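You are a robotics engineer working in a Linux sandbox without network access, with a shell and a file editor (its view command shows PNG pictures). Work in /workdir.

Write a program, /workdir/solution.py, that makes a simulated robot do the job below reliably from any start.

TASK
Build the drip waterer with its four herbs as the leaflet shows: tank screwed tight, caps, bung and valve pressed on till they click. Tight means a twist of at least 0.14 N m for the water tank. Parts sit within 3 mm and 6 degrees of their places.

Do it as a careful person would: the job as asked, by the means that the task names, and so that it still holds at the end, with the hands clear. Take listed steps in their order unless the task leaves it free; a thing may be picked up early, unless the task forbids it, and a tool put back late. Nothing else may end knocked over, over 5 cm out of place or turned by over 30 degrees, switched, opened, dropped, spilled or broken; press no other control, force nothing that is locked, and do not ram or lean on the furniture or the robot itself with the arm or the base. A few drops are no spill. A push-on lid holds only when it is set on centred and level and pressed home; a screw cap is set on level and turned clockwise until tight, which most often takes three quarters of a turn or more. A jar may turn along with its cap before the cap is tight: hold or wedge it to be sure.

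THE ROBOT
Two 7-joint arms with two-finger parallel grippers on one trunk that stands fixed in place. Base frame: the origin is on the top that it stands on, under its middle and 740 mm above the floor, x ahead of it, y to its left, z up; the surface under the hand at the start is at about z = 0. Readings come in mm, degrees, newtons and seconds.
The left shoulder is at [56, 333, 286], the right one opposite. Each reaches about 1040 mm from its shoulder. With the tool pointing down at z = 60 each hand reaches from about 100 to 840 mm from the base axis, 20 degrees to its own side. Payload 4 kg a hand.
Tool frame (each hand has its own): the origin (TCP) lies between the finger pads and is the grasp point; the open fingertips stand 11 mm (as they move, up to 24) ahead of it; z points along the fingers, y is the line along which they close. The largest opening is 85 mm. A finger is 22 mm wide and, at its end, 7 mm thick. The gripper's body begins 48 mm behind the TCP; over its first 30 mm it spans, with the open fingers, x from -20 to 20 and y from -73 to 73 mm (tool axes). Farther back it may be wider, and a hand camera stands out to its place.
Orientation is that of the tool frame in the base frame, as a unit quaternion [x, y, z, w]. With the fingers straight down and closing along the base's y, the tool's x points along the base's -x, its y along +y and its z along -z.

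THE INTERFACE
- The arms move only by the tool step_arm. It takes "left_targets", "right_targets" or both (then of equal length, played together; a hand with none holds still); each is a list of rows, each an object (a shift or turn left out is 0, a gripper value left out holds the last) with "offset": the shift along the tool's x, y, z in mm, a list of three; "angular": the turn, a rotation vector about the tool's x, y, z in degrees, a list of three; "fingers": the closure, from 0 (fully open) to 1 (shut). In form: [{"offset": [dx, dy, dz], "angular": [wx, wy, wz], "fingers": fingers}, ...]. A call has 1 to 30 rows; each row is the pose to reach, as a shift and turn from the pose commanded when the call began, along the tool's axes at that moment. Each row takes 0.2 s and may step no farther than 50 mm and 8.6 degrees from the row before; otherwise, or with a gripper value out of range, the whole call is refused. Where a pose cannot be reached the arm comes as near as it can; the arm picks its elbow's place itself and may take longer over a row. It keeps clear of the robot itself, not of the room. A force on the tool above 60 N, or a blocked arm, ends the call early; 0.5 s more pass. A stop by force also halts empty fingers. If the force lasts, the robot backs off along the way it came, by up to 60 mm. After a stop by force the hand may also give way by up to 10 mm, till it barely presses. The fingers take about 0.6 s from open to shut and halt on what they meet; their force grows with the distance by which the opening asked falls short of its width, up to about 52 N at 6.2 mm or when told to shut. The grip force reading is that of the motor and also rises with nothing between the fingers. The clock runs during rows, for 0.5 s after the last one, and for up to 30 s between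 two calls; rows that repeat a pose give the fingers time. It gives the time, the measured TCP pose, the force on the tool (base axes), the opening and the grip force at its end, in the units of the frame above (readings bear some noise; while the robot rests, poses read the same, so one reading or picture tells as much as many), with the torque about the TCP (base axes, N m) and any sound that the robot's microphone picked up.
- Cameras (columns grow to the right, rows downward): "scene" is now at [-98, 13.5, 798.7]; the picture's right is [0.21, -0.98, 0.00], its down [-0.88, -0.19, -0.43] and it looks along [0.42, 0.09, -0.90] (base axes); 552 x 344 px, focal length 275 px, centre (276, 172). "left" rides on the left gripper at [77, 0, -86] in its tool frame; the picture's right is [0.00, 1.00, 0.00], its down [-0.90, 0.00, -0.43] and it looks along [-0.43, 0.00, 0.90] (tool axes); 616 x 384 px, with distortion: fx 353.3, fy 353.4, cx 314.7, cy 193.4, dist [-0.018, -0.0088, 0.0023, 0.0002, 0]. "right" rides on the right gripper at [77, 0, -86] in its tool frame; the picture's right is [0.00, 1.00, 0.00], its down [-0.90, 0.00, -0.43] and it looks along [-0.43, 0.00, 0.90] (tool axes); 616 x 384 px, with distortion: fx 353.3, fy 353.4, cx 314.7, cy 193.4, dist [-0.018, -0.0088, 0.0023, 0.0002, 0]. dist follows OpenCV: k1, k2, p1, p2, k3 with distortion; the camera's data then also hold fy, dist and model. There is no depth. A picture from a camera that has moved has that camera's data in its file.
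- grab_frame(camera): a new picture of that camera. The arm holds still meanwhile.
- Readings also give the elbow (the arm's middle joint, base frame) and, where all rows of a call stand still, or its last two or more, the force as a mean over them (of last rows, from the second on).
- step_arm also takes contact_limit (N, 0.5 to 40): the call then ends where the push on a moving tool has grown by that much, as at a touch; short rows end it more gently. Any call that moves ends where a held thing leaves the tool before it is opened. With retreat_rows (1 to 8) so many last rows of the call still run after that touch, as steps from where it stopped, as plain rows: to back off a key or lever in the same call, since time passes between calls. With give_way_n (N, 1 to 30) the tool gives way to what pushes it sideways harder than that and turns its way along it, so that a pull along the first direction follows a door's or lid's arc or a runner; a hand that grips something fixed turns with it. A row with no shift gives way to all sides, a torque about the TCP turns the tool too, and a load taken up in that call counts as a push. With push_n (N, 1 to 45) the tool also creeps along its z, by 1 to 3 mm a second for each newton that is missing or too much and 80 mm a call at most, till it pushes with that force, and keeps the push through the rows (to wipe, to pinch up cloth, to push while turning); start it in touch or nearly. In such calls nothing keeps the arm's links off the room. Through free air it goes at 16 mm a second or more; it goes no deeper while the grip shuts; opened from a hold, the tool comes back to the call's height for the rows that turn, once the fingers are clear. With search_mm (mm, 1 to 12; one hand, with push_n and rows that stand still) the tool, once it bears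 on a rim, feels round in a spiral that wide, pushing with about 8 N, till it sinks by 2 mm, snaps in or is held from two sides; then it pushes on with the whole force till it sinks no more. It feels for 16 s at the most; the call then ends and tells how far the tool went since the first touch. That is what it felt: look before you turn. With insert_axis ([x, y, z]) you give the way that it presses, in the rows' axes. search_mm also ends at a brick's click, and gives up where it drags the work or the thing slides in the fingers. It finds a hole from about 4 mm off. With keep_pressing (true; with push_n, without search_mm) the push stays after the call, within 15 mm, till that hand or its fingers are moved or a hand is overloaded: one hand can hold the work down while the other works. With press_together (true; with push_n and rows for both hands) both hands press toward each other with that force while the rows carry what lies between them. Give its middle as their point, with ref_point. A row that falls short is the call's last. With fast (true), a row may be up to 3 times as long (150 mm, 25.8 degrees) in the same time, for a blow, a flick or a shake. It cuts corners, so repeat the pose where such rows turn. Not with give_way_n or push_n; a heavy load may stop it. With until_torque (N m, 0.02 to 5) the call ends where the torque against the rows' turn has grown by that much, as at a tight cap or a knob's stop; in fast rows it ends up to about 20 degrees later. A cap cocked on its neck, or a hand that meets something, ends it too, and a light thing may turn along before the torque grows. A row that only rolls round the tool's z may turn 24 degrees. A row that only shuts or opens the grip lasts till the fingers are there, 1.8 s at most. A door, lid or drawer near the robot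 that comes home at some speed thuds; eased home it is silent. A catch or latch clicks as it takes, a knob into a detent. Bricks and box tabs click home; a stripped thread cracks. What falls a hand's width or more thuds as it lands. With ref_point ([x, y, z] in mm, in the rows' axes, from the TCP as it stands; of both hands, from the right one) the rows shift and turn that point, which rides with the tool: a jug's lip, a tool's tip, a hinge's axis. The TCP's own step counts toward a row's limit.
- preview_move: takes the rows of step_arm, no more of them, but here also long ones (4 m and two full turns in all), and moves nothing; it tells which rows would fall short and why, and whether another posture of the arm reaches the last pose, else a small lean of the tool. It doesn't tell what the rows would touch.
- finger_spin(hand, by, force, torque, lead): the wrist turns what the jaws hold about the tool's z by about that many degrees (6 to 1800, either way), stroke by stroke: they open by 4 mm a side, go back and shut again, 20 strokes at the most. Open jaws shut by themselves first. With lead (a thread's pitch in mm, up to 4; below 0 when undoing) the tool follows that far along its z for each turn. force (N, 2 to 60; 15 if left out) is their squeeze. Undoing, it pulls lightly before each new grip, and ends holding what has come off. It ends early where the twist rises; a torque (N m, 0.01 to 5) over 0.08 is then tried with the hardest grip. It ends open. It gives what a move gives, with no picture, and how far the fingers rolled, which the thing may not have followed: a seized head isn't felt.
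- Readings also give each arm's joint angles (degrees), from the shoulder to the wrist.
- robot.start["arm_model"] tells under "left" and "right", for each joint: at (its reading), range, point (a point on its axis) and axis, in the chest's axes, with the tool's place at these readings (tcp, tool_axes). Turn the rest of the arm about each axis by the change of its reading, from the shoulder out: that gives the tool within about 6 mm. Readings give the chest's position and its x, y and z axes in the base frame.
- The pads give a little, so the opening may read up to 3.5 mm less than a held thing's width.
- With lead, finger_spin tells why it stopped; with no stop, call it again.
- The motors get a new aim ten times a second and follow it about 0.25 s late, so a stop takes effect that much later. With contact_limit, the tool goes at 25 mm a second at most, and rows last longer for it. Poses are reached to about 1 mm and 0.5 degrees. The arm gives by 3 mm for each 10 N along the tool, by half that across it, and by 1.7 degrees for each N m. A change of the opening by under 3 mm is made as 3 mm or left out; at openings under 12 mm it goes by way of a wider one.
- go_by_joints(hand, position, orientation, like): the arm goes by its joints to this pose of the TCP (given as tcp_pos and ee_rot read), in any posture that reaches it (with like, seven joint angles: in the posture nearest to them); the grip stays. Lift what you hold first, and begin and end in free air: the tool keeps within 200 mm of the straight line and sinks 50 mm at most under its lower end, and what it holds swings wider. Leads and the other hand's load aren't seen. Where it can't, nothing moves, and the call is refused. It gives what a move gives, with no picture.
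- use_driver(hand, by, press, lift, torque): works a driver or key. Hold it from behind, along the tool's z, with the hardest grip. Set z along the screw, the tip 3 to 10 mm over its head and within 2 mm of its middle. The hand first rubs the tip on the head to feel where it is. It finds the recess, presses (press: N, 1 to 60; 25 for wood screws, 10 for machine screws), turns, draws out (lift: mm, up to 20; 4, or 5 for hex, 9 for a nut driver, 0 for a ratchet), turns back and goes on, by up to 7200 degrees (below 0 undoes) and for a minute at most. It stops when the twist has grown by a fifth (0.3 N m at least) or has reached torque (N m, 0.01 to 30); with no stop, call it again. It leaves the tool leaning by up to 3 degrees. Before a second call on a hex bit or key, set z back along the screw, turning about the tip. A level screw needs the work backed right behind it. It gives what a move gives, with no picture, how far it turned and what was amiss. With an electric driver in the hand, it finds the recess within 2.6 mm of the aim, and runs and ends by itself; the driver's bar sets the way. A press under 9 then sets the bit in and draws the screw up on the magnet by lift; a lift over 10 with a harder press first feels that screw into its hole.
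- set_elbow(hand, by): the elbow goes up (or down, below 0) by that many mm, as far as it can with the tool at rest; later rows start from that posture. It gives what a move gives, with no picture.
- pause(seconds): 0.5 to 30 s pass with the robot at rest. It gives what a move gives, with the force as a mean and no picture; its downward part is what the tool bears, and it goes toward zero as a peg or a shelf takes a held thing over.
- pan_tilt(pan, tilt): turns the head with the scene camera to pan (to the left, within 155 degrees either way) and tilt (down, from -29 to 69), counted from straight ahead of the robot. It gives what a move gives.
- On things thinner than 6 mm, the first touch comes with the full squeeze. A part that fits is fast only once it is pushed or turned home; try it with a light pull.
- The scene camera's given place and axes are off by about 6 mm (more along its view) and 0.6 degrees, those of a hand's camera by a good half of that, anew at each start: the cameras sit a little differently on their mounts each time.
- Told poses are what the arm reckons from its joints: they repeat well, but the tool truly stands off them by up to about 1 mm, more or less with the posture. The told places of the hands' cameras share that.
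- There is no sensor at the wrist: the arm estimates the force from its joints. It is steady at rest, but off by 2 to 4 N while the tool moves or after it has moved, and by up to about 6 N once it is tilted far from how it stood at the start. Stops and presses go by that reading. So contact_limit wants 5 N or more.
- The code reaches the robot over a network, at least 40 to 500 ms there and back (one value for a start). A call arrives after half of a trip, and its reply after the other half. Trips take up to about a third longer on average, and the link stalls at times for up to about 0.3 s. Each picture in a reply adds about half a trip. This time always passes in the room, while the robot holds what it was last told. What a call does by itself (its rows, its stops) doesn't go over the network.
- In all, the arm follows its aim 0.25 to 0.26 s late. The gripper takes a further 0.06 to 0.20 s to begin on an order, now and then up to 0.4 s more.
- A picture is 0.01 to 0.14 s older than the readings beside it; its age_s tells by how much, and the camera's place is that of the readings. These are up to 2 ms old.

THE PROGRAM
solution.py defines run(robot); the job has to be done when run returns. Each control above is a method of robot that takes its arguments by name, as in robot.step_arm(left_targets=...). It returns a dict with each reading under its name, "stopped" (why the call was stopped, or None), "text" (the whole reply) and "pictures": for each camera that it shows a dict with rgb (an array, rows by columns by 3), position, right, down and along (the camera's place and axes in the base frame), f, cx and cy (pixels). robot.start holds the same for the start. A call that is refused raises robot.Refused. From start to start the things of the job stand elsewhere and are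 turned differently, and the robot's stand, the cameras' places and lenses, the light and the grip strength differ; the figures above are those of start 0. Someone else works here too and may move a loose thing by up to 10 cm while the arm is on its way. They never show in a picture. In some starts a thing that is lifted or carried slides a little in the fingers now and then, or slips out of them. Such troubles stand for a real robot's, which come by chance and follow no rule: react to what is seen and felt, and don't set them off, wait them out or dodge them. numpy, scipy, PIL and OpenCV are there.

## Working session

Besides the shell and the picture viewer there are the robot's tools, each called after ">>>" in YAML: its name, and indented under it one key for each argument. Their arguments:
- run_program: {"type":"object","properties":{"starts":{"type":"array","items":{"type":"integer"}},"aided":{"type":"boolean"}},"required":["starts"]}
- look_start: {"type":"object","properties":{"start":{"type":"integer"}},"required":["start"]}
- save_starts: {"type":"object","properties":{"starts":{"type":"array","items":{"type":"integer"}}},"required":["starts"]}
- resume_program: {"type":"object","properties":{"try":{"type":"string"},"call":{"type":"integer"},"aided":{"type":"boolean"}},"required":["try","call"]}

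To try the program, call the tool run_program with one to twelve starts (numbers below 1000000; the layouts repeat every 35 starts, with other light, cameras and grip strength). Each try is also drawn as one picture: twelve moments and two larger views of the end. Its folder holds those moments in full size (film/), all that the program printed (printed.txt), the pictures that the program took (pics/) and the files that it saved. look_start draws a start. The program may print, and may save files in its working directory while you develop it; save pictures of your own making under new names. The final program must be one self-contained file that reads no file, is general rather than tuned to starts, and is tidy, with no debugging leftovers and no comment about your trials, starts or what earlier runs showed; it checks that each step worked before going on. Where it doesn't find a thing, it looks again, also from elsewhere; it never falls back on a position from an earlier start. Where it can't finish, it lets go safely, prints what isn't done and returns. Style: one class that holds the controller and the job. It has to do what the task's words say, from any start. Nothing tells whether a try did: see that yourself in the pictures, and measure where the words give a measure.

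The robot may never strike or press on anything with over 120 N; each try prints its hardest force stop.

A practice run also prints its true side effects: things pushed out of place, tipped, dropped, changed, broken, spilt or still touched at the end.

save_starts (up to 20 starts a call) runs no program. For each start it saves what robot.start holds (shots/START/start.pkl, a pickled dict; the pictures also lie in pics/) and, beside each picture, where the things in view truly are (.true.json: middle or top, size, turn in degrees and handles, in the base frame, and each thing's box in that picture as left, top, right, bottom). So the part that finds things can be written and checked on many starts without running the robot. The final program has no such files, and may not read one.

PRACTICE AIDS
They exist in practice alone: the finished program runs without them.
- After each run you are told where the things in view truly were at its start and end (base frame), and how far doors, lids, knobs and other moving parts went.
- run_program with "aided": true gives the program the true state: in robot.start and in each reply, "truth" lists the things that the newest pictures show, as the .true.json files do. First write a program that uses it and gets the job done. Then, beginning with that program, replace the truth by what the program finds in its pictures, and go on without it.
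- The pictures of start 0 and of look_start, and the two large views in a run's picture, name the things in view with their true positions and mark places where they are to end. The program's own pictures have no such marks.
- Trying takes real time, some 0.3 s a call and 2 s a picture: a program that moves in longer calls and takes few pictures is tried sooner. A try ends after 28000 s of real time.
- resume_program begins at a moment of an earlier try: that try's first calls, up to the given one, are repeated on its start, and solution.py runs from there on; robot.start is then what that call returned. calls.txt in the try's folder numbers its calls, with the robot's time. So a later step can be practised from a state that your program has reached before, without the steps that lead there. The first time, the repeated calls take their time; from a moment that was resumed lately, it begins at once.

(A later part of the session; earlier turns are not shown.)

View /workdir/tmp/a.png

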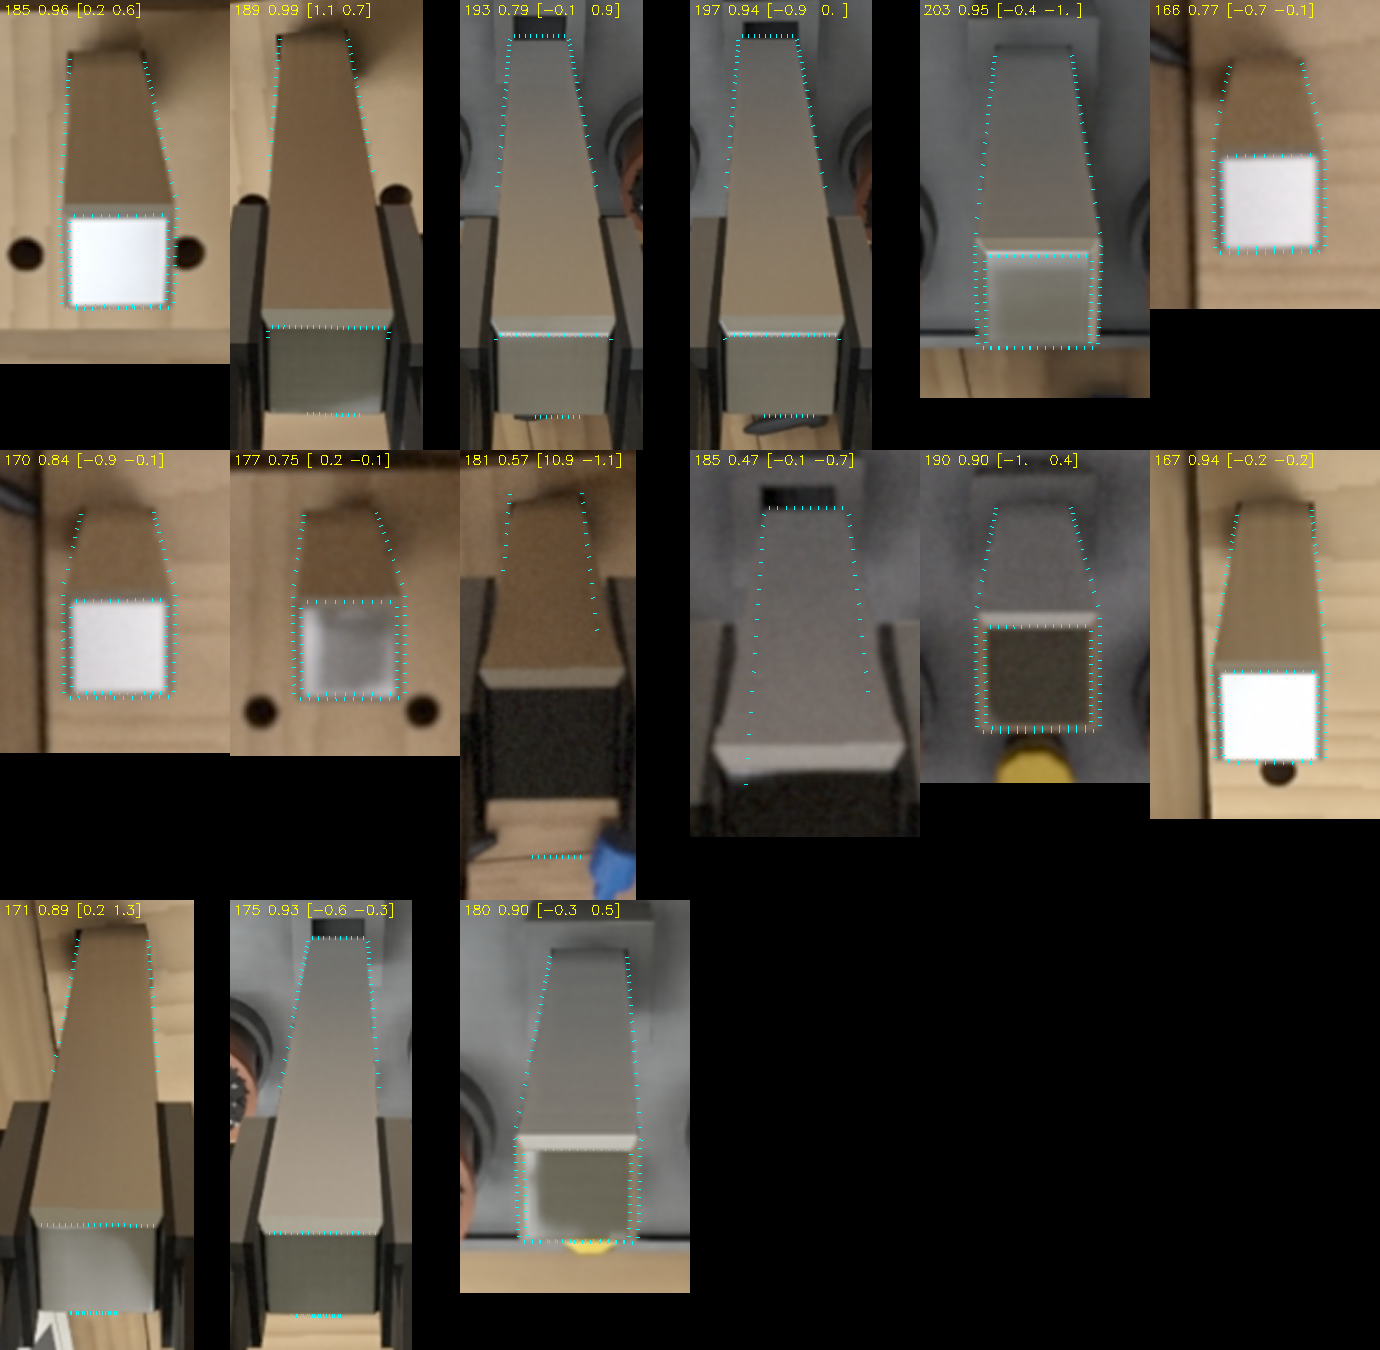

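```bash
cd /workdir; ls; wc -l src/*.py; cat src/a_geom.py src/b_kit.py
```

```text
__pycache__
aided.py
build.py
data.py
dev.py
dev2.py
dims.py
ed.py
exp1.py
exp2.py
exp3.py
exp4.py
exp5.py
kin.py
lib0.py
m_base.py
main.py
mock.py
mont.py
pg.py
pics
rec.py
runs
shots
solution.py
src
st.py
start0
sv.py
t1.py
t10.py
t11.py
t12.py
t13.py
t14.py
t15.py
t16.py
t17.py
t18.py
t19.py
t2.py
t20.py
t21.py
t22.py
t3.py
t4.py
t5.py
t6.py
t7.py
t8.py
t9.py
t_room.py
tmp
tr.py
vt.py
  179 src/a_geom.py
  139 src/b_kit.py
  283 src/c_see.py
  316 src/d_arm.py
  113 src/e_look.py
  140 src/f_find.py
  129 src/g_handle.py
  146 src/h_job.py
 1445 total
"""Builds the drip waterer in the order of its leaflet.

The head camera finds the bench; the hand cameras find every part by its colour and
measure it by fitting its outline.  Each part is then picked, measured again in the
fingers, set into its seat and checked.  Units: mm, degrees, newtons; poses are 4 x 4.
"""
import itertools
from types import SimpleNamespace as Record

import cv2
import numpy as np
from scipy.sparse.csgraph import dijkstra
from scipy.spatial.distance import cdist
from scipy.spatial.transform import Rotation

HANDS = ("right", "left")
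UP = np.array([0.0, 0.0, 1.0])


# ---------------------------------------------------------------------------- geometry

def shift(x=0.0, y=0.0, z=0.0):
    pose = np.eye(4)
    pose[:3, 3] = x, y, z
    return pose


def twist(step):
    """The pose of a shift followed by a rotation vector."""
    pose = shift(*step[:3])
    pose[:3, :3] = cv2.Rodrigues(np.radians(step[3:6]))[0]
    return pose


def turn(x=0.0, y=0.0, z=0.0):
    return twist([0.0, 0.0, 0.0, x, y, z])


def untwist(pose):
    return np.r_[pose[:3, 3], Rotation.from_matrix(pose[:3, :3]).as_rotvec(degrees=True)]


def inverse(pose):
    return np.linalg.inv(pose)


def apply(pose, points):
    return points @ np.swapaxes(pose[..., :3, :3], -1, -2) + pose[..., None, :3, 3]


def unit(vectors):
    return vectors / (np.linalg.norm(vectors, axis=-1, keepdims=True) + 1e-9)


def angle(a, b):
    return np.degrees(np.arccos(np.clip((unit(a) * unit(b)).sum(-1), -1, 1)))


def pointing(yaw, tilt):
    """A tool that points down; a positive tilt brings its camera to the low side."""
    return turn(z=yaw) @ turn(y=180.0 - tilt)


def grid(*axes):
    return np.stack(np.meshgrid(*axes, indexing="ij"), -1).reshape(-1, len(axes))


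def join(records):
    """One record of arrays from several; None if there are none."""
    records = [vars(record) for record in records if record]
    return Record(**{key: np.concatenate([r[key] for r in records]) for key in records[0]}) if records else None


def circle(radius, z, sides):
    """A polygon whose sides touch the circle; with four sides, a square."""
    angles = (np.arange(sides) + 0.5) * 2 * np.pi / sides
    corner = radius / np.cos(np.pi / sides)
    return np.c_[corner * np.cos(angles), corner * np.sin(angles), np.full(sides, z)]


def box(low, high, colour=None, at=np.eye(4)):
    low, high = np.array(low, float), np.array(high, float)
    return Record(colour=colour, points=apply(at, grid(*zip(low, high))), rounding=0.0,
                  frame=at @ shift(*(low + high) / 2), half=np.abs(high - low) / 2)


def lathe(profile, colour=None, at=np.eye(4), sides=32):
    """A convex turned piece from its (height, radius) profile."""
    heights, radii = np.array(profile, float).T
    points = np.vstack([circle(radius, z, sides) for z, radius in profile])
    return Record(colour=colour, points=apply(at, points), rounding=radii.max(),
                  frame=at @ shift(z=(heights[0] + heights[-1]) / 2),
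                  half=np.array([radii.max(), radii.max(), np.ptp(heights) / 2]))


def rim(radius, z, colour, at=np.eye(4), sides=24, hole=False):
    """An edge on a level face, which shows more of the colour than the hole or ground beside it."""
    points = apply(at, circle(radius, z, sides))[::-1 if hole else 1]
    return Record(colour=colour, start=points, end=np.roll(points, -1, 0), normal=at[:3, 2])


def gather(placed):
    """Packs (pose, piece) pairs into arrays for distance and sight tests."""
    return Record(into=inverse(np.array([pose @ piece.frame for pose, piece in placed])),
                  half=np.array([piece.half for _, piece in placed]),
                  rounding=np.array([piece.rounding for _, piece in placed]))


def gaps(centres, radii, solids):
    """For each set of balls (first axis) and each solid, the room between them."""
    into = solids.into[:, :3].astype(np.float32)
    flat = centres.reshape(-1, 3).astype(np.float32)
    core = (solids.half - solids.rounding[:, None] * [1, 1, 0]).astype(np.float32)
    x, y, z = (np.maximum(np.abs(flat @ into[:, k, :3].T + into[:, k, 3]) - core[:, k], 0) for k in range(3))
    side = np.maximum(np.sqrt(x * x + y * y) - solids.rounding.astype(np.float32), 0)
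    apart = np.sqrt(side * side + z * z).reshape(len(centres), len(radii), len(into))
    return (apart - radii[:, None].astype(np.float32)).min(1)


def hidden(eye, points, solids, pad=0.0):
    """Which points lie behind or inside a solid, seen from the eye."""
    start = apply(solids.into, eye[None])
    way = apply(solids.into, points) - start + 1e-9
    half = solids.half[:, None] + pad
    a, b = (-half - start) / way, (half - start) / way
    enter, leave = np.minimum(a, b).max(2), np.maximum(a, b).min(2)
    crossed = (enter < leave) & (enter < 1) & (enter > 0)
    along = -(start[..., :2] * way[..., :2]).sum(2) / (way[..., :2] ** 2).sum(2)
    nearest = start[..., :2] + np.clip(along, enter, np.minimum(leave, 1))[..., None] * way[..., :2]
    radius = np.where(solids.rounding > 0, solids.rounding + pad, np.inf)[:, None]
    return (crossed & (np.linalg.norm(nearest, axis=2) < radius)).any(0)


def balls(pieces, largest=60.0):
    """Balls that fill the pieces, as centres and radii."""
    centres, radii = [], []
    for piece in pieces:
        radius = min(piece.half.min(), largest)
        axes = [np.linspace(-room, room, int(np.ceil(room / radius - 0.1)) + 1) for room in piece.half - radius]
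        inner = grid(*axes)
        if piece.rounding:
            out = np.linalg.norm(inner[:, :2], axis=1, keepdims=True) + 1e-9
            inner[:, :2] *= np.minimum(1, (piece.rounding - radius) / out)
        centres.append(apply(piece.frame, inner))
        radii.append(np.full(len(inner), radius + 0.25 * max(radius - 4, 0) * (not piece.rounding)))
    return np.vstack(centres), np.concatenate(radii)


def zyz(rotations):
    """Both sets of Euler angles of the rotations."""
    first = np.stack([np.arctan2(rotations[:, 1, 2], rotations[:, 0, 2]),
                      np.arccos(np.clip(rotations[:, 2, 2], -1, 1)),
                      np.arctan2(rotations[:, 2, 1], -rotations[:, 2, 0])], 1)
    return first, first * [1, -1, 1] + [np.pi, 0, np.pi]


# ------------------------------------------------------------------------ the gripper

CAMERA = shift(77, 0, -86) @ turn(y=-25.5) @ turn(z=90)
PAD_HALF = 11.0
HOVER = 95.0


def fingertip(opening):
    """How far the fingertips stand ahead of the TCP."""
    return -32.85 + np.sqrt(57.15 ** 2 - (opening / 2 - 5.3) ** 2)


def fingers(opening):
    tip, inner = fingertip(opening), opening / 2
    return [box([-wide, side * (inner + near), tip - back], [wide, side * (inner + far), tip - front])
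            for side in (1, -1)
            for wide, near, far, back, front in ((PAD_HALF, 0, 7, 38, 0), (8, 7, 14, 40, 6), (14, 2, 33, 54, 36))
            ] + [box([-19, side * (inner - 5), -60], [19, side * min(inner + 42, 73), tip - 48]) for side in (1, -1)]


HAND_BODY = [box([-20, -73, -100], [20, 73, -50]), lathe([(-170, 42), (-80, 42)]),
             lathe([(-330, 50), (-150, 50)]), box([30, -17, -118], [100, 17, -80]),
             box([-58, -17, -121], [-26, 17, -81]), box([30, -47, -169], [74, 47, -137])]


# ---------------------------------------------------------------------------- the kit

CORNERS = [shift(58 * x, 58 * y) for x, y in ((1, 1), (1, -1), (-1, -1), (-1, 1))]
DRAIN = shift(x=-78)
UNDERSIDE = turn(x=180)
RACK_HOLES = [shift(-23.5, y) for y in (-72, -23.5, 25, 73.5)] + [shift(26.5, y) for y in (25, 73.5)]
POST_IN_RACK = shift(26.5, -47, 4)


def shape(pieces, rims=(), count=0, rests=(0,), square=False, band=None, width=0.0, squeeze=6.0, reach=-99.0):
    """A kind of thing, known by the colour of its first piece.  rests: the tilts at which it can lie;
    band and width: where it is held; reach: the lowest height on it that the fingers may cover in its seat."""
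    points = np.vstack([piece.points for piece in pieces])
    return Record(pieces=pieces, rims=list(rims), count=count, rests=rests, square=square, band=band, width=width,
                  squeeze=squeeze, reach=reach, points=points, size=np.linalg.norm(np.ptp(points, axis=0)) / 2)


SHAPES = {
    "base": shape(
        [box([-103, -103, 0], [103, 103, 16], "plate"), box([-18, -18, 16], [18, 18, 44], "plate"),
         lathe([(16, 11), (28.5, 11)], "plate", DRAIN)]
        + [lathe([(16, 26.5), (30.5, 26.5)], "plate", at) for at in CORNERS]
        + [box([97, -104, 10], [104, 104, 20.5], "plate", turn(z=a)) for a in (0, 90, 180, 270)],
        [rim(10.2, 44, "light", sides=4, hole=True), rim(17.85, 44, "light", sides=4),
         rim(5.9, 28.5, "light", DRAIN, 12, hole=True), rim(11.05, 28.5, "light", DRAIN, 12),
         rim(98.2, 20.5, "light", sides=4, hole=True)]
        + [rim(23.2, 30.5, "light", at, hole=True) for at in CORNERS]
        + [rim(26.5, 30.5, "light", at) for at in CORNERS], square=True),
    "cross": shape(
        [box([-18.8, -18.8, 0], [18.8, 18.8, 29.7], "green"), lathe([(30, 5.2), (42, 5.2)], "green")]
        + [lathe([(24, 6.3), (72, 6.3)], "green", turn(z=a) @ shift(z=19) @ turn(y=90)) for a in (45, 135, 225, 315)]
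        + [lathe([(7.3, 11.5), (30.8, 11.5)], "green", at) for at in CORNERS]
        + [lathe([(30.8, 9), (35.7, 9)], "green", at) for at in CORNERS],
        [rim(5.7, 35.7, "light", at, 12, hole=True) for at in CORNERS],
        count=1, square=True, band=(8, 30), width=38.4, squeeze=9, reach=14),
    "tank": shape(
        [lathe([(0, 29.5), (17.5, 29.5)], "green"), lathe([(17.5, 29), (100, 29)], "clear")],
        count=1, rests=(90, 0), band=(45, 100), width=59, squeeze=6, reach=40),
    "lid": shape(
        [lathe([(6, 29.5), (16, 29.5), (18, 11)], "green"), lathe([(0, 22.5), (6, 22.5)], "green"),
         lathe([(16, 10.7), (30, 10.7)], "green")],
        [rim(4.8, 30, "light", sides=12, hole=True)],
        count=1, band=(18, 30), width=21.4, squeeze=7, reach=19),
    "herb": shape(
        [lathe([(46, 21), (47, 21)], "soil"), lathe([(38.5, 25), (46, 25)], "clay"),
         lathe([(0, 18), (38.5, 22.5)], "clay"), lathe([(47, 14), (70, 14), (83, 5)], "soil")],
        [rim(21.5, 46, "clay", hole=True)],
        count=4, band=(38.5, 46), width=50, squeeze=4, reach=18),
    "strainer": shape(
        [lathe([(16, 29.5), (31, 29.5)], "white"), lathe([(0, 25), (2, 26.5), (16, 26.5)], "white")],
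        [rim(23.5, 31, "light", hole=True)],
        count=1, band=(16, 31), width=59, squeeze=5, reach=17.5),
    "cap": shape(
        [lathe([(0, 12.3), (18.6, 12.3), (20, 11.5)], "red")], [rim(9.5, 0, "light", UNDERSIDE, hole=True)],
        count=4, rests=(0, 90), band=(0, 20), width=25, squeeze=9, reach=0),
    "bung": shape(
        [lathe([(10.3, 11.65), (23.8, 11.65), (25, 11)], "yellow"), lathe([(0, 3.6), (2, 4.8), (10.3, 4.8)], "yellow")],
        count=1, rests=(0, 90, 180), band=(10, 25), width=24.2, squeeze=9, reach=11.5),
    "valve": shape(
        [lathe([(10.3, 8.7), (24, 8.7), (25, 7.8)], "blue"), lathe([(0, 3), (2.4, 4), (10.3, 4)], "blue")],
        count=1, rests=(90, 0, 180), band=(10, 25), width=18, squeeze=9, reach=8),
    "dripper": shape(
        [lathe([(42.2, 7.3), (52, 7.3)], "black"), lathe([(0.2, 1.4), (10.8, 4.8), (42.2, 4.8)], "black")],
        count=4, rests=(86,), band=(42, 52), width=14.6, squeeze=6, reach=28),
    "post": shape(
        [lathe([(0, 8.5), (1.5, 10), (148.5, 10), (150, 8.5)], "metal", sides=4)], [rim(8.5, 150, "metal", sides=4)],
        rests=(90,), square=True, band=(115, 150), width=20, squeeze=9, reach=90),
    "rack": shape(
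        [lathe([(30, 5.5), (31, 5.5)], "hole", at, 12) for at in RACK_HOLES] + [box([-49, -97, 0], [49, 97, 30])],
        [rim(5.5, 30, "light", at, 12, hole=True) for at in RACK_HOLES]),
    "leaflet": shape(
        [box([-2, -213, 0], [2, 213, 90], "paper", turn(y=22)), box([-2, -213, 0], [14, 213, 318], at=turn(y=22)),
         box([-14, -213, 0], [2, 213, 305], at=shift(x=192) @ turn(y=-14)), box([60, -213, 0], [150, 213, 150])]),
    "bench": shape(
        [box([-800, -20, -100], [20, 2500, -2]), box([10, -100, -100], [200, 2500, 1500]),
         box([-1500, -200, -100], [200, -10, 1500]), box([-560, 1025, 0], [-285, 2500, 85]),
         box([-560, 1095, 0], [-285, 2500, 170]), box([-285, 1105, 0], [0, 2500, 320])]),
    "open hand": shape(
        [Record(**{**vars(box([-11, side * 42.5, -27], [11, side * 49.3, 11], "black")), "points": np.array(
            [[x * mirror, side * y, z] for x, z in ((10.7, -27), (10.7, 7.5), (9.3, 9.9), (0, 10.7))
             for mirror in (1, -1) for y in (42.5, 49.3)])}) for side in (1, -1)]
        + [box([-wide, side * near, -60], [wide, side * far, front]) for side in (1, -1)
           for wide, near, far, front in ((8, 49, 58, 4), (19, 37, 73, -24))]),
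    "low things": shape([box([-830, 0, 0], [0, 2500, 170])]),
    "tall things": shape([box([-270, 330, 0], [0, 2500, 320])]),
}
RACK_ON_BENCH, LEAFLET_ON_BENCH = shift(-298, 329), shift(-222, 612)
BAY = np.array([[-790, 10], [-10, 1090]])
MAST = [lathe([(0, 54), (100, 54)]), box([-125, -36, 95], [68, 36, 135]),
        lathe([(0, 26), (660, 26)], at=shift(-20, 0, 100) @ turn(y=-7))]
HEAD_ROOM = [box([-170, -60, 130], [40, 60, 620]), box([-260, -130, 620], [30, 130, 1100])]


def step(kind, parent, seat, depth, fixing=None, drop=0.0):
    """A step of the leaflet.  seat: the part's place on its parent; depth: how far it goes in;
    drop: how much of that it slides by itself, as the fingers can't follow."""
    return Record(kind=kind, parent=parent, seat=seat, depth=depth, fixing=fixing, drop=drop)


STEPS = ([step("bung", "base", DRAIN @ shift(z=18.5), 10, "press")]
         + [step("herb", "base", at @ shift(z=16), 14.5) for at in CORNERS]
         + [step("post", "base", shift(z=16), 28), step("cross", "post", shift(z=132), 18)]
         + [step("dripper", "cross", at @ shift(z=-6.3), 42, drop=12) for at in CORNERS]
         + [step("cap", "cross", at @ shift(z=30.8), 15, "press") for at in CORNERS]
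         + [step("tank", "cross", shift(z=30), 12, "screw"), step("strainer", "tank", shift(z=84), 16),
            step("lid", "strainer", shift(z=25), 6), step("valve", "lid", shift(z=20), 10, "press")])


def hold(kind, lean, floors):
    """The tool's pose on a part at which the pads cover most of its band, and that share.

    floors: (normal, level) pairs, in the part's frame, that the fingers have to stay above.
    """
    form = SHAPES[kind]
    tip = fingertip(form.width)
    places = grid(np.arange(-24.0, 25), np.arange(form.band[0] - 25, form.band[1] + 25))
    tools = np.tile(pointing(0, lean), (len(places), 1, 1))
    tools[:, [0, 2], 3] = places
    into = inverse(tools)
    band = apply(into, grid([0], [0], np.linspace(*form.band, 15)))
    share = ((np.abs(band[..., 0]) < PAD_HALF - 0.5) & (np.abs(band[..., 2] - tip + 18) < 17.5)).mean(1)
    share *= apply(into, form.points[::4])[..., 2].min(1) > -42
    for normal, level in floors:
        share *= (apply(tools, grid([-PAD_HALF, PAD_HALF], [0], [tip])) @ normal).min(1) >= level
    best = np.argmax(share - 0.004 * np.linalg.norm(band.mean(1) - [0, 0, tip - 14], axis=1))
    return tools[best], share[best]


def spun(kind, pose, lean):
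    """The poses, the same but for a turn about the part's axis, from which it can be held with this lean."""
    poses = pose @ np.array([turn(z=spin) for spin in range(0, 360, 90 if SHAPES[kind].square else 15)])
    tools = poses @ pointing(0, lean)
    return poses[(np.abs(tools[:, 2, 1]) < 0.13) & (tools[:, 2, 2] < -0.3)]


def above_bench(pose):
    return pose[2, :3], 2.0 - pose[2, 3]
```

```bash
cd /workdir; cat src/c_see.py
```

```text
# ---------------------------------------------------------------------------- pictures

CHANNELS = {"light": (0.33, 0.34, 0.33), "black": (-0.5, -0.4, -0.1), "white": (0, 0, 1), "clear": (-1, 0, 1),
            "red": (1, -1, 0), "clay": (1.5, -1.5, 0), "yellow": (0, 1, -1), "blue": (-1, 0, 1),
            "green": (-1, 1, 0), "metal": (0, 0, 0)}


def project(view, points):
    """Pixels of the points; those behind or far beside the camera land outside the picture."""
    local = apply(inverse(view.camera), points)
    x, y = np.clip(local[:, :2] / np.maximum(local[:, 2:], 5.0), -2, 2).T
    k1, k2, p1, p2 = view.distortion[:4]
    r2 = x * x + y * y
    gain = 1 + k1 * r2 + k2 * r2 * r2
    return np.c_[x * gain + 2 * p1 * x * y + p2 * (r2 + 2 * x * x),
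                 y * gain + 2 * p2 * x * y + p1 * (r2 + 2 * y * y)] * view.focal + view.centre


def ground(view, pixels, z):
    """Where the pixels' rays meet the level z."""
    flat = (np.array(pixels, float).reshape(-1, 1, 2) - view.centre) / view.focal
    flat = cv2.undistortPoints(flat, np.eye(3), view.distortion)[:, 0]
    rays = np.c_[flat, np.ones(len(flat))] @ view.camera[:3, :3].T
    eye = view.camera[:3, 3]
    return eye + rays * (z - eye[2]) / np.minimum(rays[:, 2:], -0.05)


def framed(view, pixels, border=4):
    return np.all((pixels > border) & (pixels < np.array(view.rgb.shape[1::-1]) - 1 - border), axis=1)


def sample(image, pixels):
    pixels = pixels.astype(np.float32)
    return cv2.remap(image, pixels[..., 0], pixels[..., 1], cv2.INTER_LINEAR, borderMode=cv2.BORDER_REPLICATE)


def outline(view, kind, pose, solids):
    """Points (in its own frame) on a thing's visible edges, their outward directions and colour channels."""
    form, eye = SHAPES[kind], view.camera[:3, 3]
    hulls, edges = [], []
    for piece in form.pieces:
        if apply(inverse(view.camera) @ pose, piece.points)[:, 2].min() < 15:
            continue
        pixels = project(view, apply(pose, piece.points))
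        order = cv2.convexHull(pixels.astype(np.float32), returnPoints=False)[::-1, 0]
        hulls.append(pixels[order])
        if piece.colour in CHANNELS:
            edges.append((piece.points[order], piece.points[np.roll(order, -1)], piece.colour, len(hulls) - 1))
    for edge in form.rims:
        if angle(pose[:3, :3] @ edge.normal, eye - apply(pose, edge.start)[0]) < 68:
            edges.append((edge.start, edge.end, edge.colour, -1))
    if not edges:
        return np.zeros((3, 0, 3))
    start, end = (np.vstack([edge[k] for edge in edges]) for k in (0, 1))
    channels = np.vstack([np.tile(CHANNELS[edge[2]], (len(edge[0]), 1)) for edge in edges])
    owner = np.concatenate([np.full(len(edge[0]), edge[3]) for edge in edges])
    lengths = np.linalg.norm(project(view, apply(pose, end)) - project(view, apply(pose, start)), axis=1)
    counts = np.clip(np.diff(np.r_[0, np.cumsum(lengths / 3).round()]), 0, 24).astype(int)
    index = np.repeat(np.arange(len(counts)), counts)
    share = (np.concatenate([np.arange(n) for n in counts]) + 0.5) / counts[index]
    points = start[index] + share[:, None] * (end - start)[index]
    placed = apply(pose, points)
    pixels = project(view, placed)
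    along = unit(project(view, apply(pose, points + 0.01 * (end - start)[index])) - pixels)
    keep = framed(view, pixels) & ~hidden(eye, placed, solids, pad=1.5)
    for number, hull in enumerate(hulls):
        sides = unit(np.roll(hull, -1, 0) - hull)
        depth = (pixels[:, None] - hull)[..., 0] * sides[:, 1] - (pixels[:, None] - hull)[..., 1] * sides[:, 0]
        keep &= (depth.min(1) < -1.5) | np.isin(owner[index], (number, -1))
    on_rim = keep & (owner[index] < 0)
    keep[on_rim] = ~hidden(eye, placed[on_rim] + unit(eye - placed[on_rim]), gather([(pose, p) for p in form.pieces]))
    return points[keep], np.c_[-along[:, 1], along[:, 0]][keep], channels[index][keep]


def edge_offsets(view, pixels, outward, channels, reach):
    """How far out along each direction the picture's edge lies, and how clear it is.

    An edge is a drop in the colour channel; with a channel of zeros, any change.
    """
    steps = np.arange(-np.ceil(reach) - 1, np.ceil(reach) + 1.1, 0.5)
    values = sample(view.logs, pixels[:, None] + steps[:, None] * outward[:, None])
    change = values[:, :-4] - values[:, 4:]
    drop = np.where(channels.any(1)[:, None], (change * channels[:, None]).sum(2), np.linalg.norm(change, axis=2))
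    best = np.argmax(np.minimum(drop, 0.3 * drop + 0.2) * np.exp(-0.5 * (steps[2:-2] / reach) ** 2), axis=1)
    offsets, across = steps[2:-2][best], np.linspace(-2, 2, 9)
    for _ in range(2):
        colours = sample(view.rgb, pixels[:, None] + (offsets[:, None] + across)[..., None] * outward[:, None])
        change = colours[:, :1] - colours[:, -1:]
        inside = ((colours - colours[:, -1:]) * change).sum(2) / ((change ** 2).sum(2) + 1e-6)
        offsets = offsets + np.clip(0.5 * np.clip(inside, 0, 1).sum(1) - 2.25, -0.8, 0.8)
    return offsets, np.clip(drop[np.arange(len(best)), best] / 0.1 - 0.5, 0, 1)


def align(view, solids, kind, pose, spread, frame=None, reach=3.0):
    """Fits a thing's pose to the edges in a picture.

    spread: how far the pose may be off, along and about the axes of frame (by default level
    axes at the thing's middle); reach: how many mm to look for the edges.  The result's
    support is the share of the visible outline that the picture confirms.
    """
    if frame is None:
        frame = shift(*middle(kind, pose))
    spread, change, local = np.array(spread, float), np.zeros(6), inverse(frame) @ pose
    free = np.flatnonzero(spread)
    reach = max(2.5, reach * view.focal[0] / np.linalg.norm(frame[:3, 3] - view.camera[:3, 3]))
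    for span in np.r_[np.geomspace(reach, 2, 2 + int(np.log2(reach))), 1.5]:
        points, outward, channels = outline(view, kind, frame @ twist(change) @ local, solids)
        if not len(points):
            return Record(pose=pose, change=change, count=0, support=0.0)
        pixels, *moved = (project(view, apply(frame @ twist(change + nudge) @ local, points))
                          for nudge in np.r_[np.zeros((1, 6)), 0.01 * np.eye(6)[free]])
        slopes = ((moved - pixels) * outward).sum(2).T / 0.01
        errors, clear = edge_offsets(view, pixels, outward, channels, span)
        left = errors
        for scale in np.array([4, 2, 1, 1]) * max(0.6, span / 5):
            weights = clear / (1 + (left / scale) ** 2) * min(1, 50 / len(errors)) / 0.4 ** 2
            normal = slopes.T @ (slopes * weights[:, None]) + np.diag(spread[free] ** -2)
            step = np.linalg.solve(normal, slopes.T @ (errors * weights) - change[free] / spread[free] ** 2)
            left = errors - slopes @ step
        change[free] += step
    return Record(pose=frame @ twist(change) @ local, change=change, count=len(left),
                  support=((np.abs(left) < 1.2) & (clear > 0.4)).sum() / max(len(left), 12))


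def middle(kind, pose):
    return apply(pose, SHAPES[kind].points.max(0)[None] * UP / 2)[0]


def resting(kind, tilt, heading, x, y, level=0.0):
    """The pose of a thing that lies with its middle over (x, y)."""
    pose = turn(z=heading) @ turn(y=tilt)
    pose[:3, 3] = (np.array([x, y, 0.0]) - middle(kind, pose)) * [1, 1, 0]
    return shift(z=level - apply(pose, SHAPES[kind].points)[:, 2].min()) @ pose


def open_pixels(view, solids, bench=None):
    """Which pixels look at the bench top with no solid between; with the bench's pose, at this kit's bay."""
    rows, columns = view.rgb.shape[:2]
    spots = ground(view, grid(range(2, rows, 4), range(2, columns, 4))[:, ::-1], 2.0)
    free = ~hidden(view.camera[:3, 3], spots, solids, pad=2.0)
    if bench is not None:
        spots = apply(inverse(bench), spots)[:, :2]
        free &= np.all((spots > BAY[0] - 10) & (spots < BAY[1] + 10), 1)
    return cv2.resize(cv2.erode(np.uint8(free).reshape(rows // 4, -1), np.ones((3, 3))), (columns, rows)) > 0


def from_above(view, image, xs, ys, z):
    """An image laid on the level z; what the picture doesn't show is 0."""
    pixels = project(view, grid(xs, ys, [z]))
    return sample(image, pixels.reshape(len(xs), len(ys), 2)) * framed(view, pixels, 1).reshape(len(xs), len(ys))


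def evidence(view, valid):
    """For each colour, how much every pixel speaks for it (1) or against it (-1); 0 where it isn't valid."""
    warmth, tint = np.moveaxis(view.logs @ np.float32([[0.55, 0.83], [0.28, -1.38], [-0.83, 0.55]]), 2, 0)
    light = view.logs[..., 1]
    wood = valid & (warmth > 0.27) & (np.abs(tint) < 0.14)
    if wood.sum() > 2000:
        tint = tint - np.median(tint[wood])
    wood = (wood & (np.abs(tint) < 0.08)).astype(np.float32)

    def nearby(values, usual):
        for size, weight in ((161, 0.002), (35, 0.03)):
            usual = (cv2.blur(values * wood, (size, size)) + weight * usual) / (cv2.blur(wood, (size, size)) + weight)
        return usual

    shade, pale = nearby(light, np.median(light)) - light, 1 - warmth / nearby(warmth, 0.5)
    plain = (0.17 - np.abs(tint)) / 0.05
    maps = {"red": [(tint - 0.42) / 0.15], "clay": [(tint - 0.1) / 0.06, (0.55 - tint) / 0.1],
            "yellow": [(-tint - 0.2) / 0.1, (warmth - 0.6) / 0.15], "blue": [(-warmth - 0.17) / 0.12],
            "green": [(-tint - 0.16) / 0.08, (0.6 - warmth) / 0.1, (warmth + 0.55) / 0.1],
            "black": [(shade + 0.6 * pale - 0.55) / 0.2, (shade - 0.1) / 0.15, plain + 1],
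            "plate": [(pale - 0.55) / 0.15, plain], "white": [(pale - 0.4) / 0.15, plain, (0.75 - shade) / 0.2],
            "clear": [(pale - 0.3) / 0.25, plain], "paper": [(pale - 0.5) / 0.15], "hole": [(shade - 0.45) / 0.25]}
    maps = {colour: np.clip(np.min(parts, axis=0), -1, 1) * valid for colour, parts in maps.items()}
    clutter = np.max([maps[colour] for colour in maps if colour != "hole"] + [np.float32(0.3) * ~valid], axis=0)
    return {**maps, "soil": np.maximum(maps["black"], maps["green"]), "clutter": clutter, "valid": np.float32(valid)}


def stencils(view, kind, pose, origin, scale, size):
    """The thing's picture, as one mask for each of its colours."""
    pieces = [piece for piece in SHAPES[kind].pieces if piece.colour]
    colours = list({piece.colour: 0 for piece in pieces})
    labels = np.zeros((size, size), np.uint8)
    for piece in sorted(pieces, key=lambda piece: -np.linalg.norm((pose @ piece.frame - view.camera)[:3, 3])):
        pixels = (project(view, apply(pose, piece.points)) - origin) * scale
        hull = cv2.convexHull((16 * (pixels - 0.5 * unit(pixels - pixels.mean(0)))).astype(np.int32))
        cv2.fillConvexPoly(labels, hull, colours.index(piece.colour) + 1, shift=4)
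    return {colour: (labels == number + 1).astype(np.float32) for number, colour in enumerate(colours)}


def match(view, maps, kind, poses, slack, size=64):
    """Slides a thing from the poses over the bench, by up to slack, to where its colours fit best."""
    centre = middle(kind, poses[0])
    scale = size * apply(inverse(view.camera), centre[None])[0, 2] / (2.6 * SHAPES[kind].size * view.focal[0])
    margin = int(size * slack / (2.6 * SHAPES[kind].size)) + 1
    pixel = project(view, centre[None])[0]
    origin = pixel - size / 2 / scale
    warp = np.c_[scale * np.eye(2), margin - scale * origin]
    colours = {piece.colour for piece in SHAPES[kind].pieces if piece.colour} | {"valid", "clutter"}
    crops = {colour: cv2.warpAffine(maps[colour], warp, (size + 2 * margin,) * 2) for colour in colours}
    best = None
    for pose in poses:
        masks = stencils(view, kind, pose, origin, scale, size)
        whole = sum(masks.values())
        ring = cv2.dilate(whole, np.ones((11, 11))) - cv2.dilate(whole, np.ones((5, 5)))
        masks["clutter"] = -ring * whole.sum() / (ring.sum() + 1)
        scores = sum(cv2.matchTemplate(crops[colour], mask, cv2.TM_CCORR) for colour, mask in masks.items())
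        row, column = np.unravel_index(np.argmax(scores), scores.shape)
        score = scores[row, column]
        if best is None or score > best.area * scale ** 2:
            move = ground(view, pixel + np.array([column - margin, row - margin]) / scale, centre[2])[0] - centre
            shown = (crops["valid"][row:row + size, column:column + size] * whole).sum() / (whole.sum() + 1)
            best = Record(kind=kind, pose=shift(*move) @ pose, area=score / scale ** 2,
                          quality=score / (whole.sum() + 1), shown=shown)
    return best


def recognise(view, maps, kind, x, y, slack, level=0.0):
    """The best of all the ways in which a thing can lie near (x, y)."""
    form, found = SHAPES[kind], []
    for tilt in form.rests:
        span = 360 if tilt % 180 else 90 if form.square else 1
        poses = [resting(kind, tilt, heading, x, y, level) for heading in range(0, span, 15)]
        pose = match(view, maps, kind, poses, slack).pose
        around = shift(*middle(kind, pose))
        poses = [around @ turn(z=by) @ inverse(around) @ pose for by in (range(-9, 10, 3) if span > 1 else [0])]
        found.append(match(view, maps, kind, poses, 0.2 * form.size))
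    return max(found, key=lambda each: each.area * (1.04 if each is found[0] else 1))


def blobs(view, maps, kind, colour):
    """Places on the bench where the picture has a patch of the colour, of about a thing's size."""
    form = SHAPES[kind]
    mask = cv2.morphologyEx((maps[colour] > 0).astype(np.uint8), cv2.MORPH_OPEN, np.ones((2, 2)))
    _, _, stats, centres = cv2.connectedComponentsWithStats(mask)
    places = ground(view, centres, middle(kind, resting(kind, form.rests[0], 0, 0, 0))[2])
    areas = stats[:, 4] * (apply(inverse(view.camera), places)[:, 2] / view.focal[0] / form.size) ** 2
    return [places[k] for k in np.argsort(-areas) if k and 0.13 < areas[k] < 5]


def erase(view, maps, kind, pose):
    """Takes the pixels that a thing explains out of the evidence."""
    covered = np.zeros(view.rgb.shape[:2], np.uint8)
    for piece in SHAPES[kind].pieces:
        cv2.fillConvexPoly(covered, cv2.convexHull(project(view, apply(pose, piece.points)).astype(np.int32)), 1)
    covered = cv2.dilate(covered, np.ones((3, 3))) > 0
    for image in maps.values():
        image[covered] = 0


def sightings(view, maps, hints):
    """The parts that a picture shows, at patches of their colours or near (kind, place) hints."""
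    taken = []
    for seeds in (hints, []):
        seeds = seeds + [(kind, place) for kind, form in SHAPES.items() if form.count
                         for colour in {piece.colour: 0 for piece in form.pieces}
                         for place in blobs(view, maps, kind, colour)]
        readings = [recognise(view, maps, kind, *place[:2], 0.7 * SHAPES[kind].size) for kind, place in seeds]
        for reading in sorted(readings, key=lambda each: -each.area * abs(each.quality)):
            found = match(view, maps, reading.kind, [reading.pose], 0)
            if found.shown > 0.6 and found.quality > 0.45:
                taken.append(found)
                erase(view, maps, found.kind, found.pose)
    return taken


def same_turn(thing, pose):
    """Of the poses that look the same for a standing thing, the one nearest to its last."""
    if abs(pose[2, 2]) < 0.9 or thing.pose[2, 2] * pose[2, 2] < 0.9:
        return pose
    spin = untwist(inverse(pose) @ thing.pose)[5]
    return pose @ turn(z=90 * np.round(spin / 90) if SHAPES[thing.kind].square else spin)


def hollow(view, solids, at, radius):
    """How much darker a hole at this pose is than the face round it; 0 if it doesn't show."""
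    inner, outer = (apply(at, circle(size, 0, 12)) for size in (0.5 * radius, radius + 2.2))
    if hidden(view.camera[:3, 3], outer, solids).any() or not framed(view, project(view, outer)).all():
        return 0.0
    return np.subtract(*(np.median(sample(view.logs[..., 1], project(view, ring)[None])) for ring in (outer, inner)))
```

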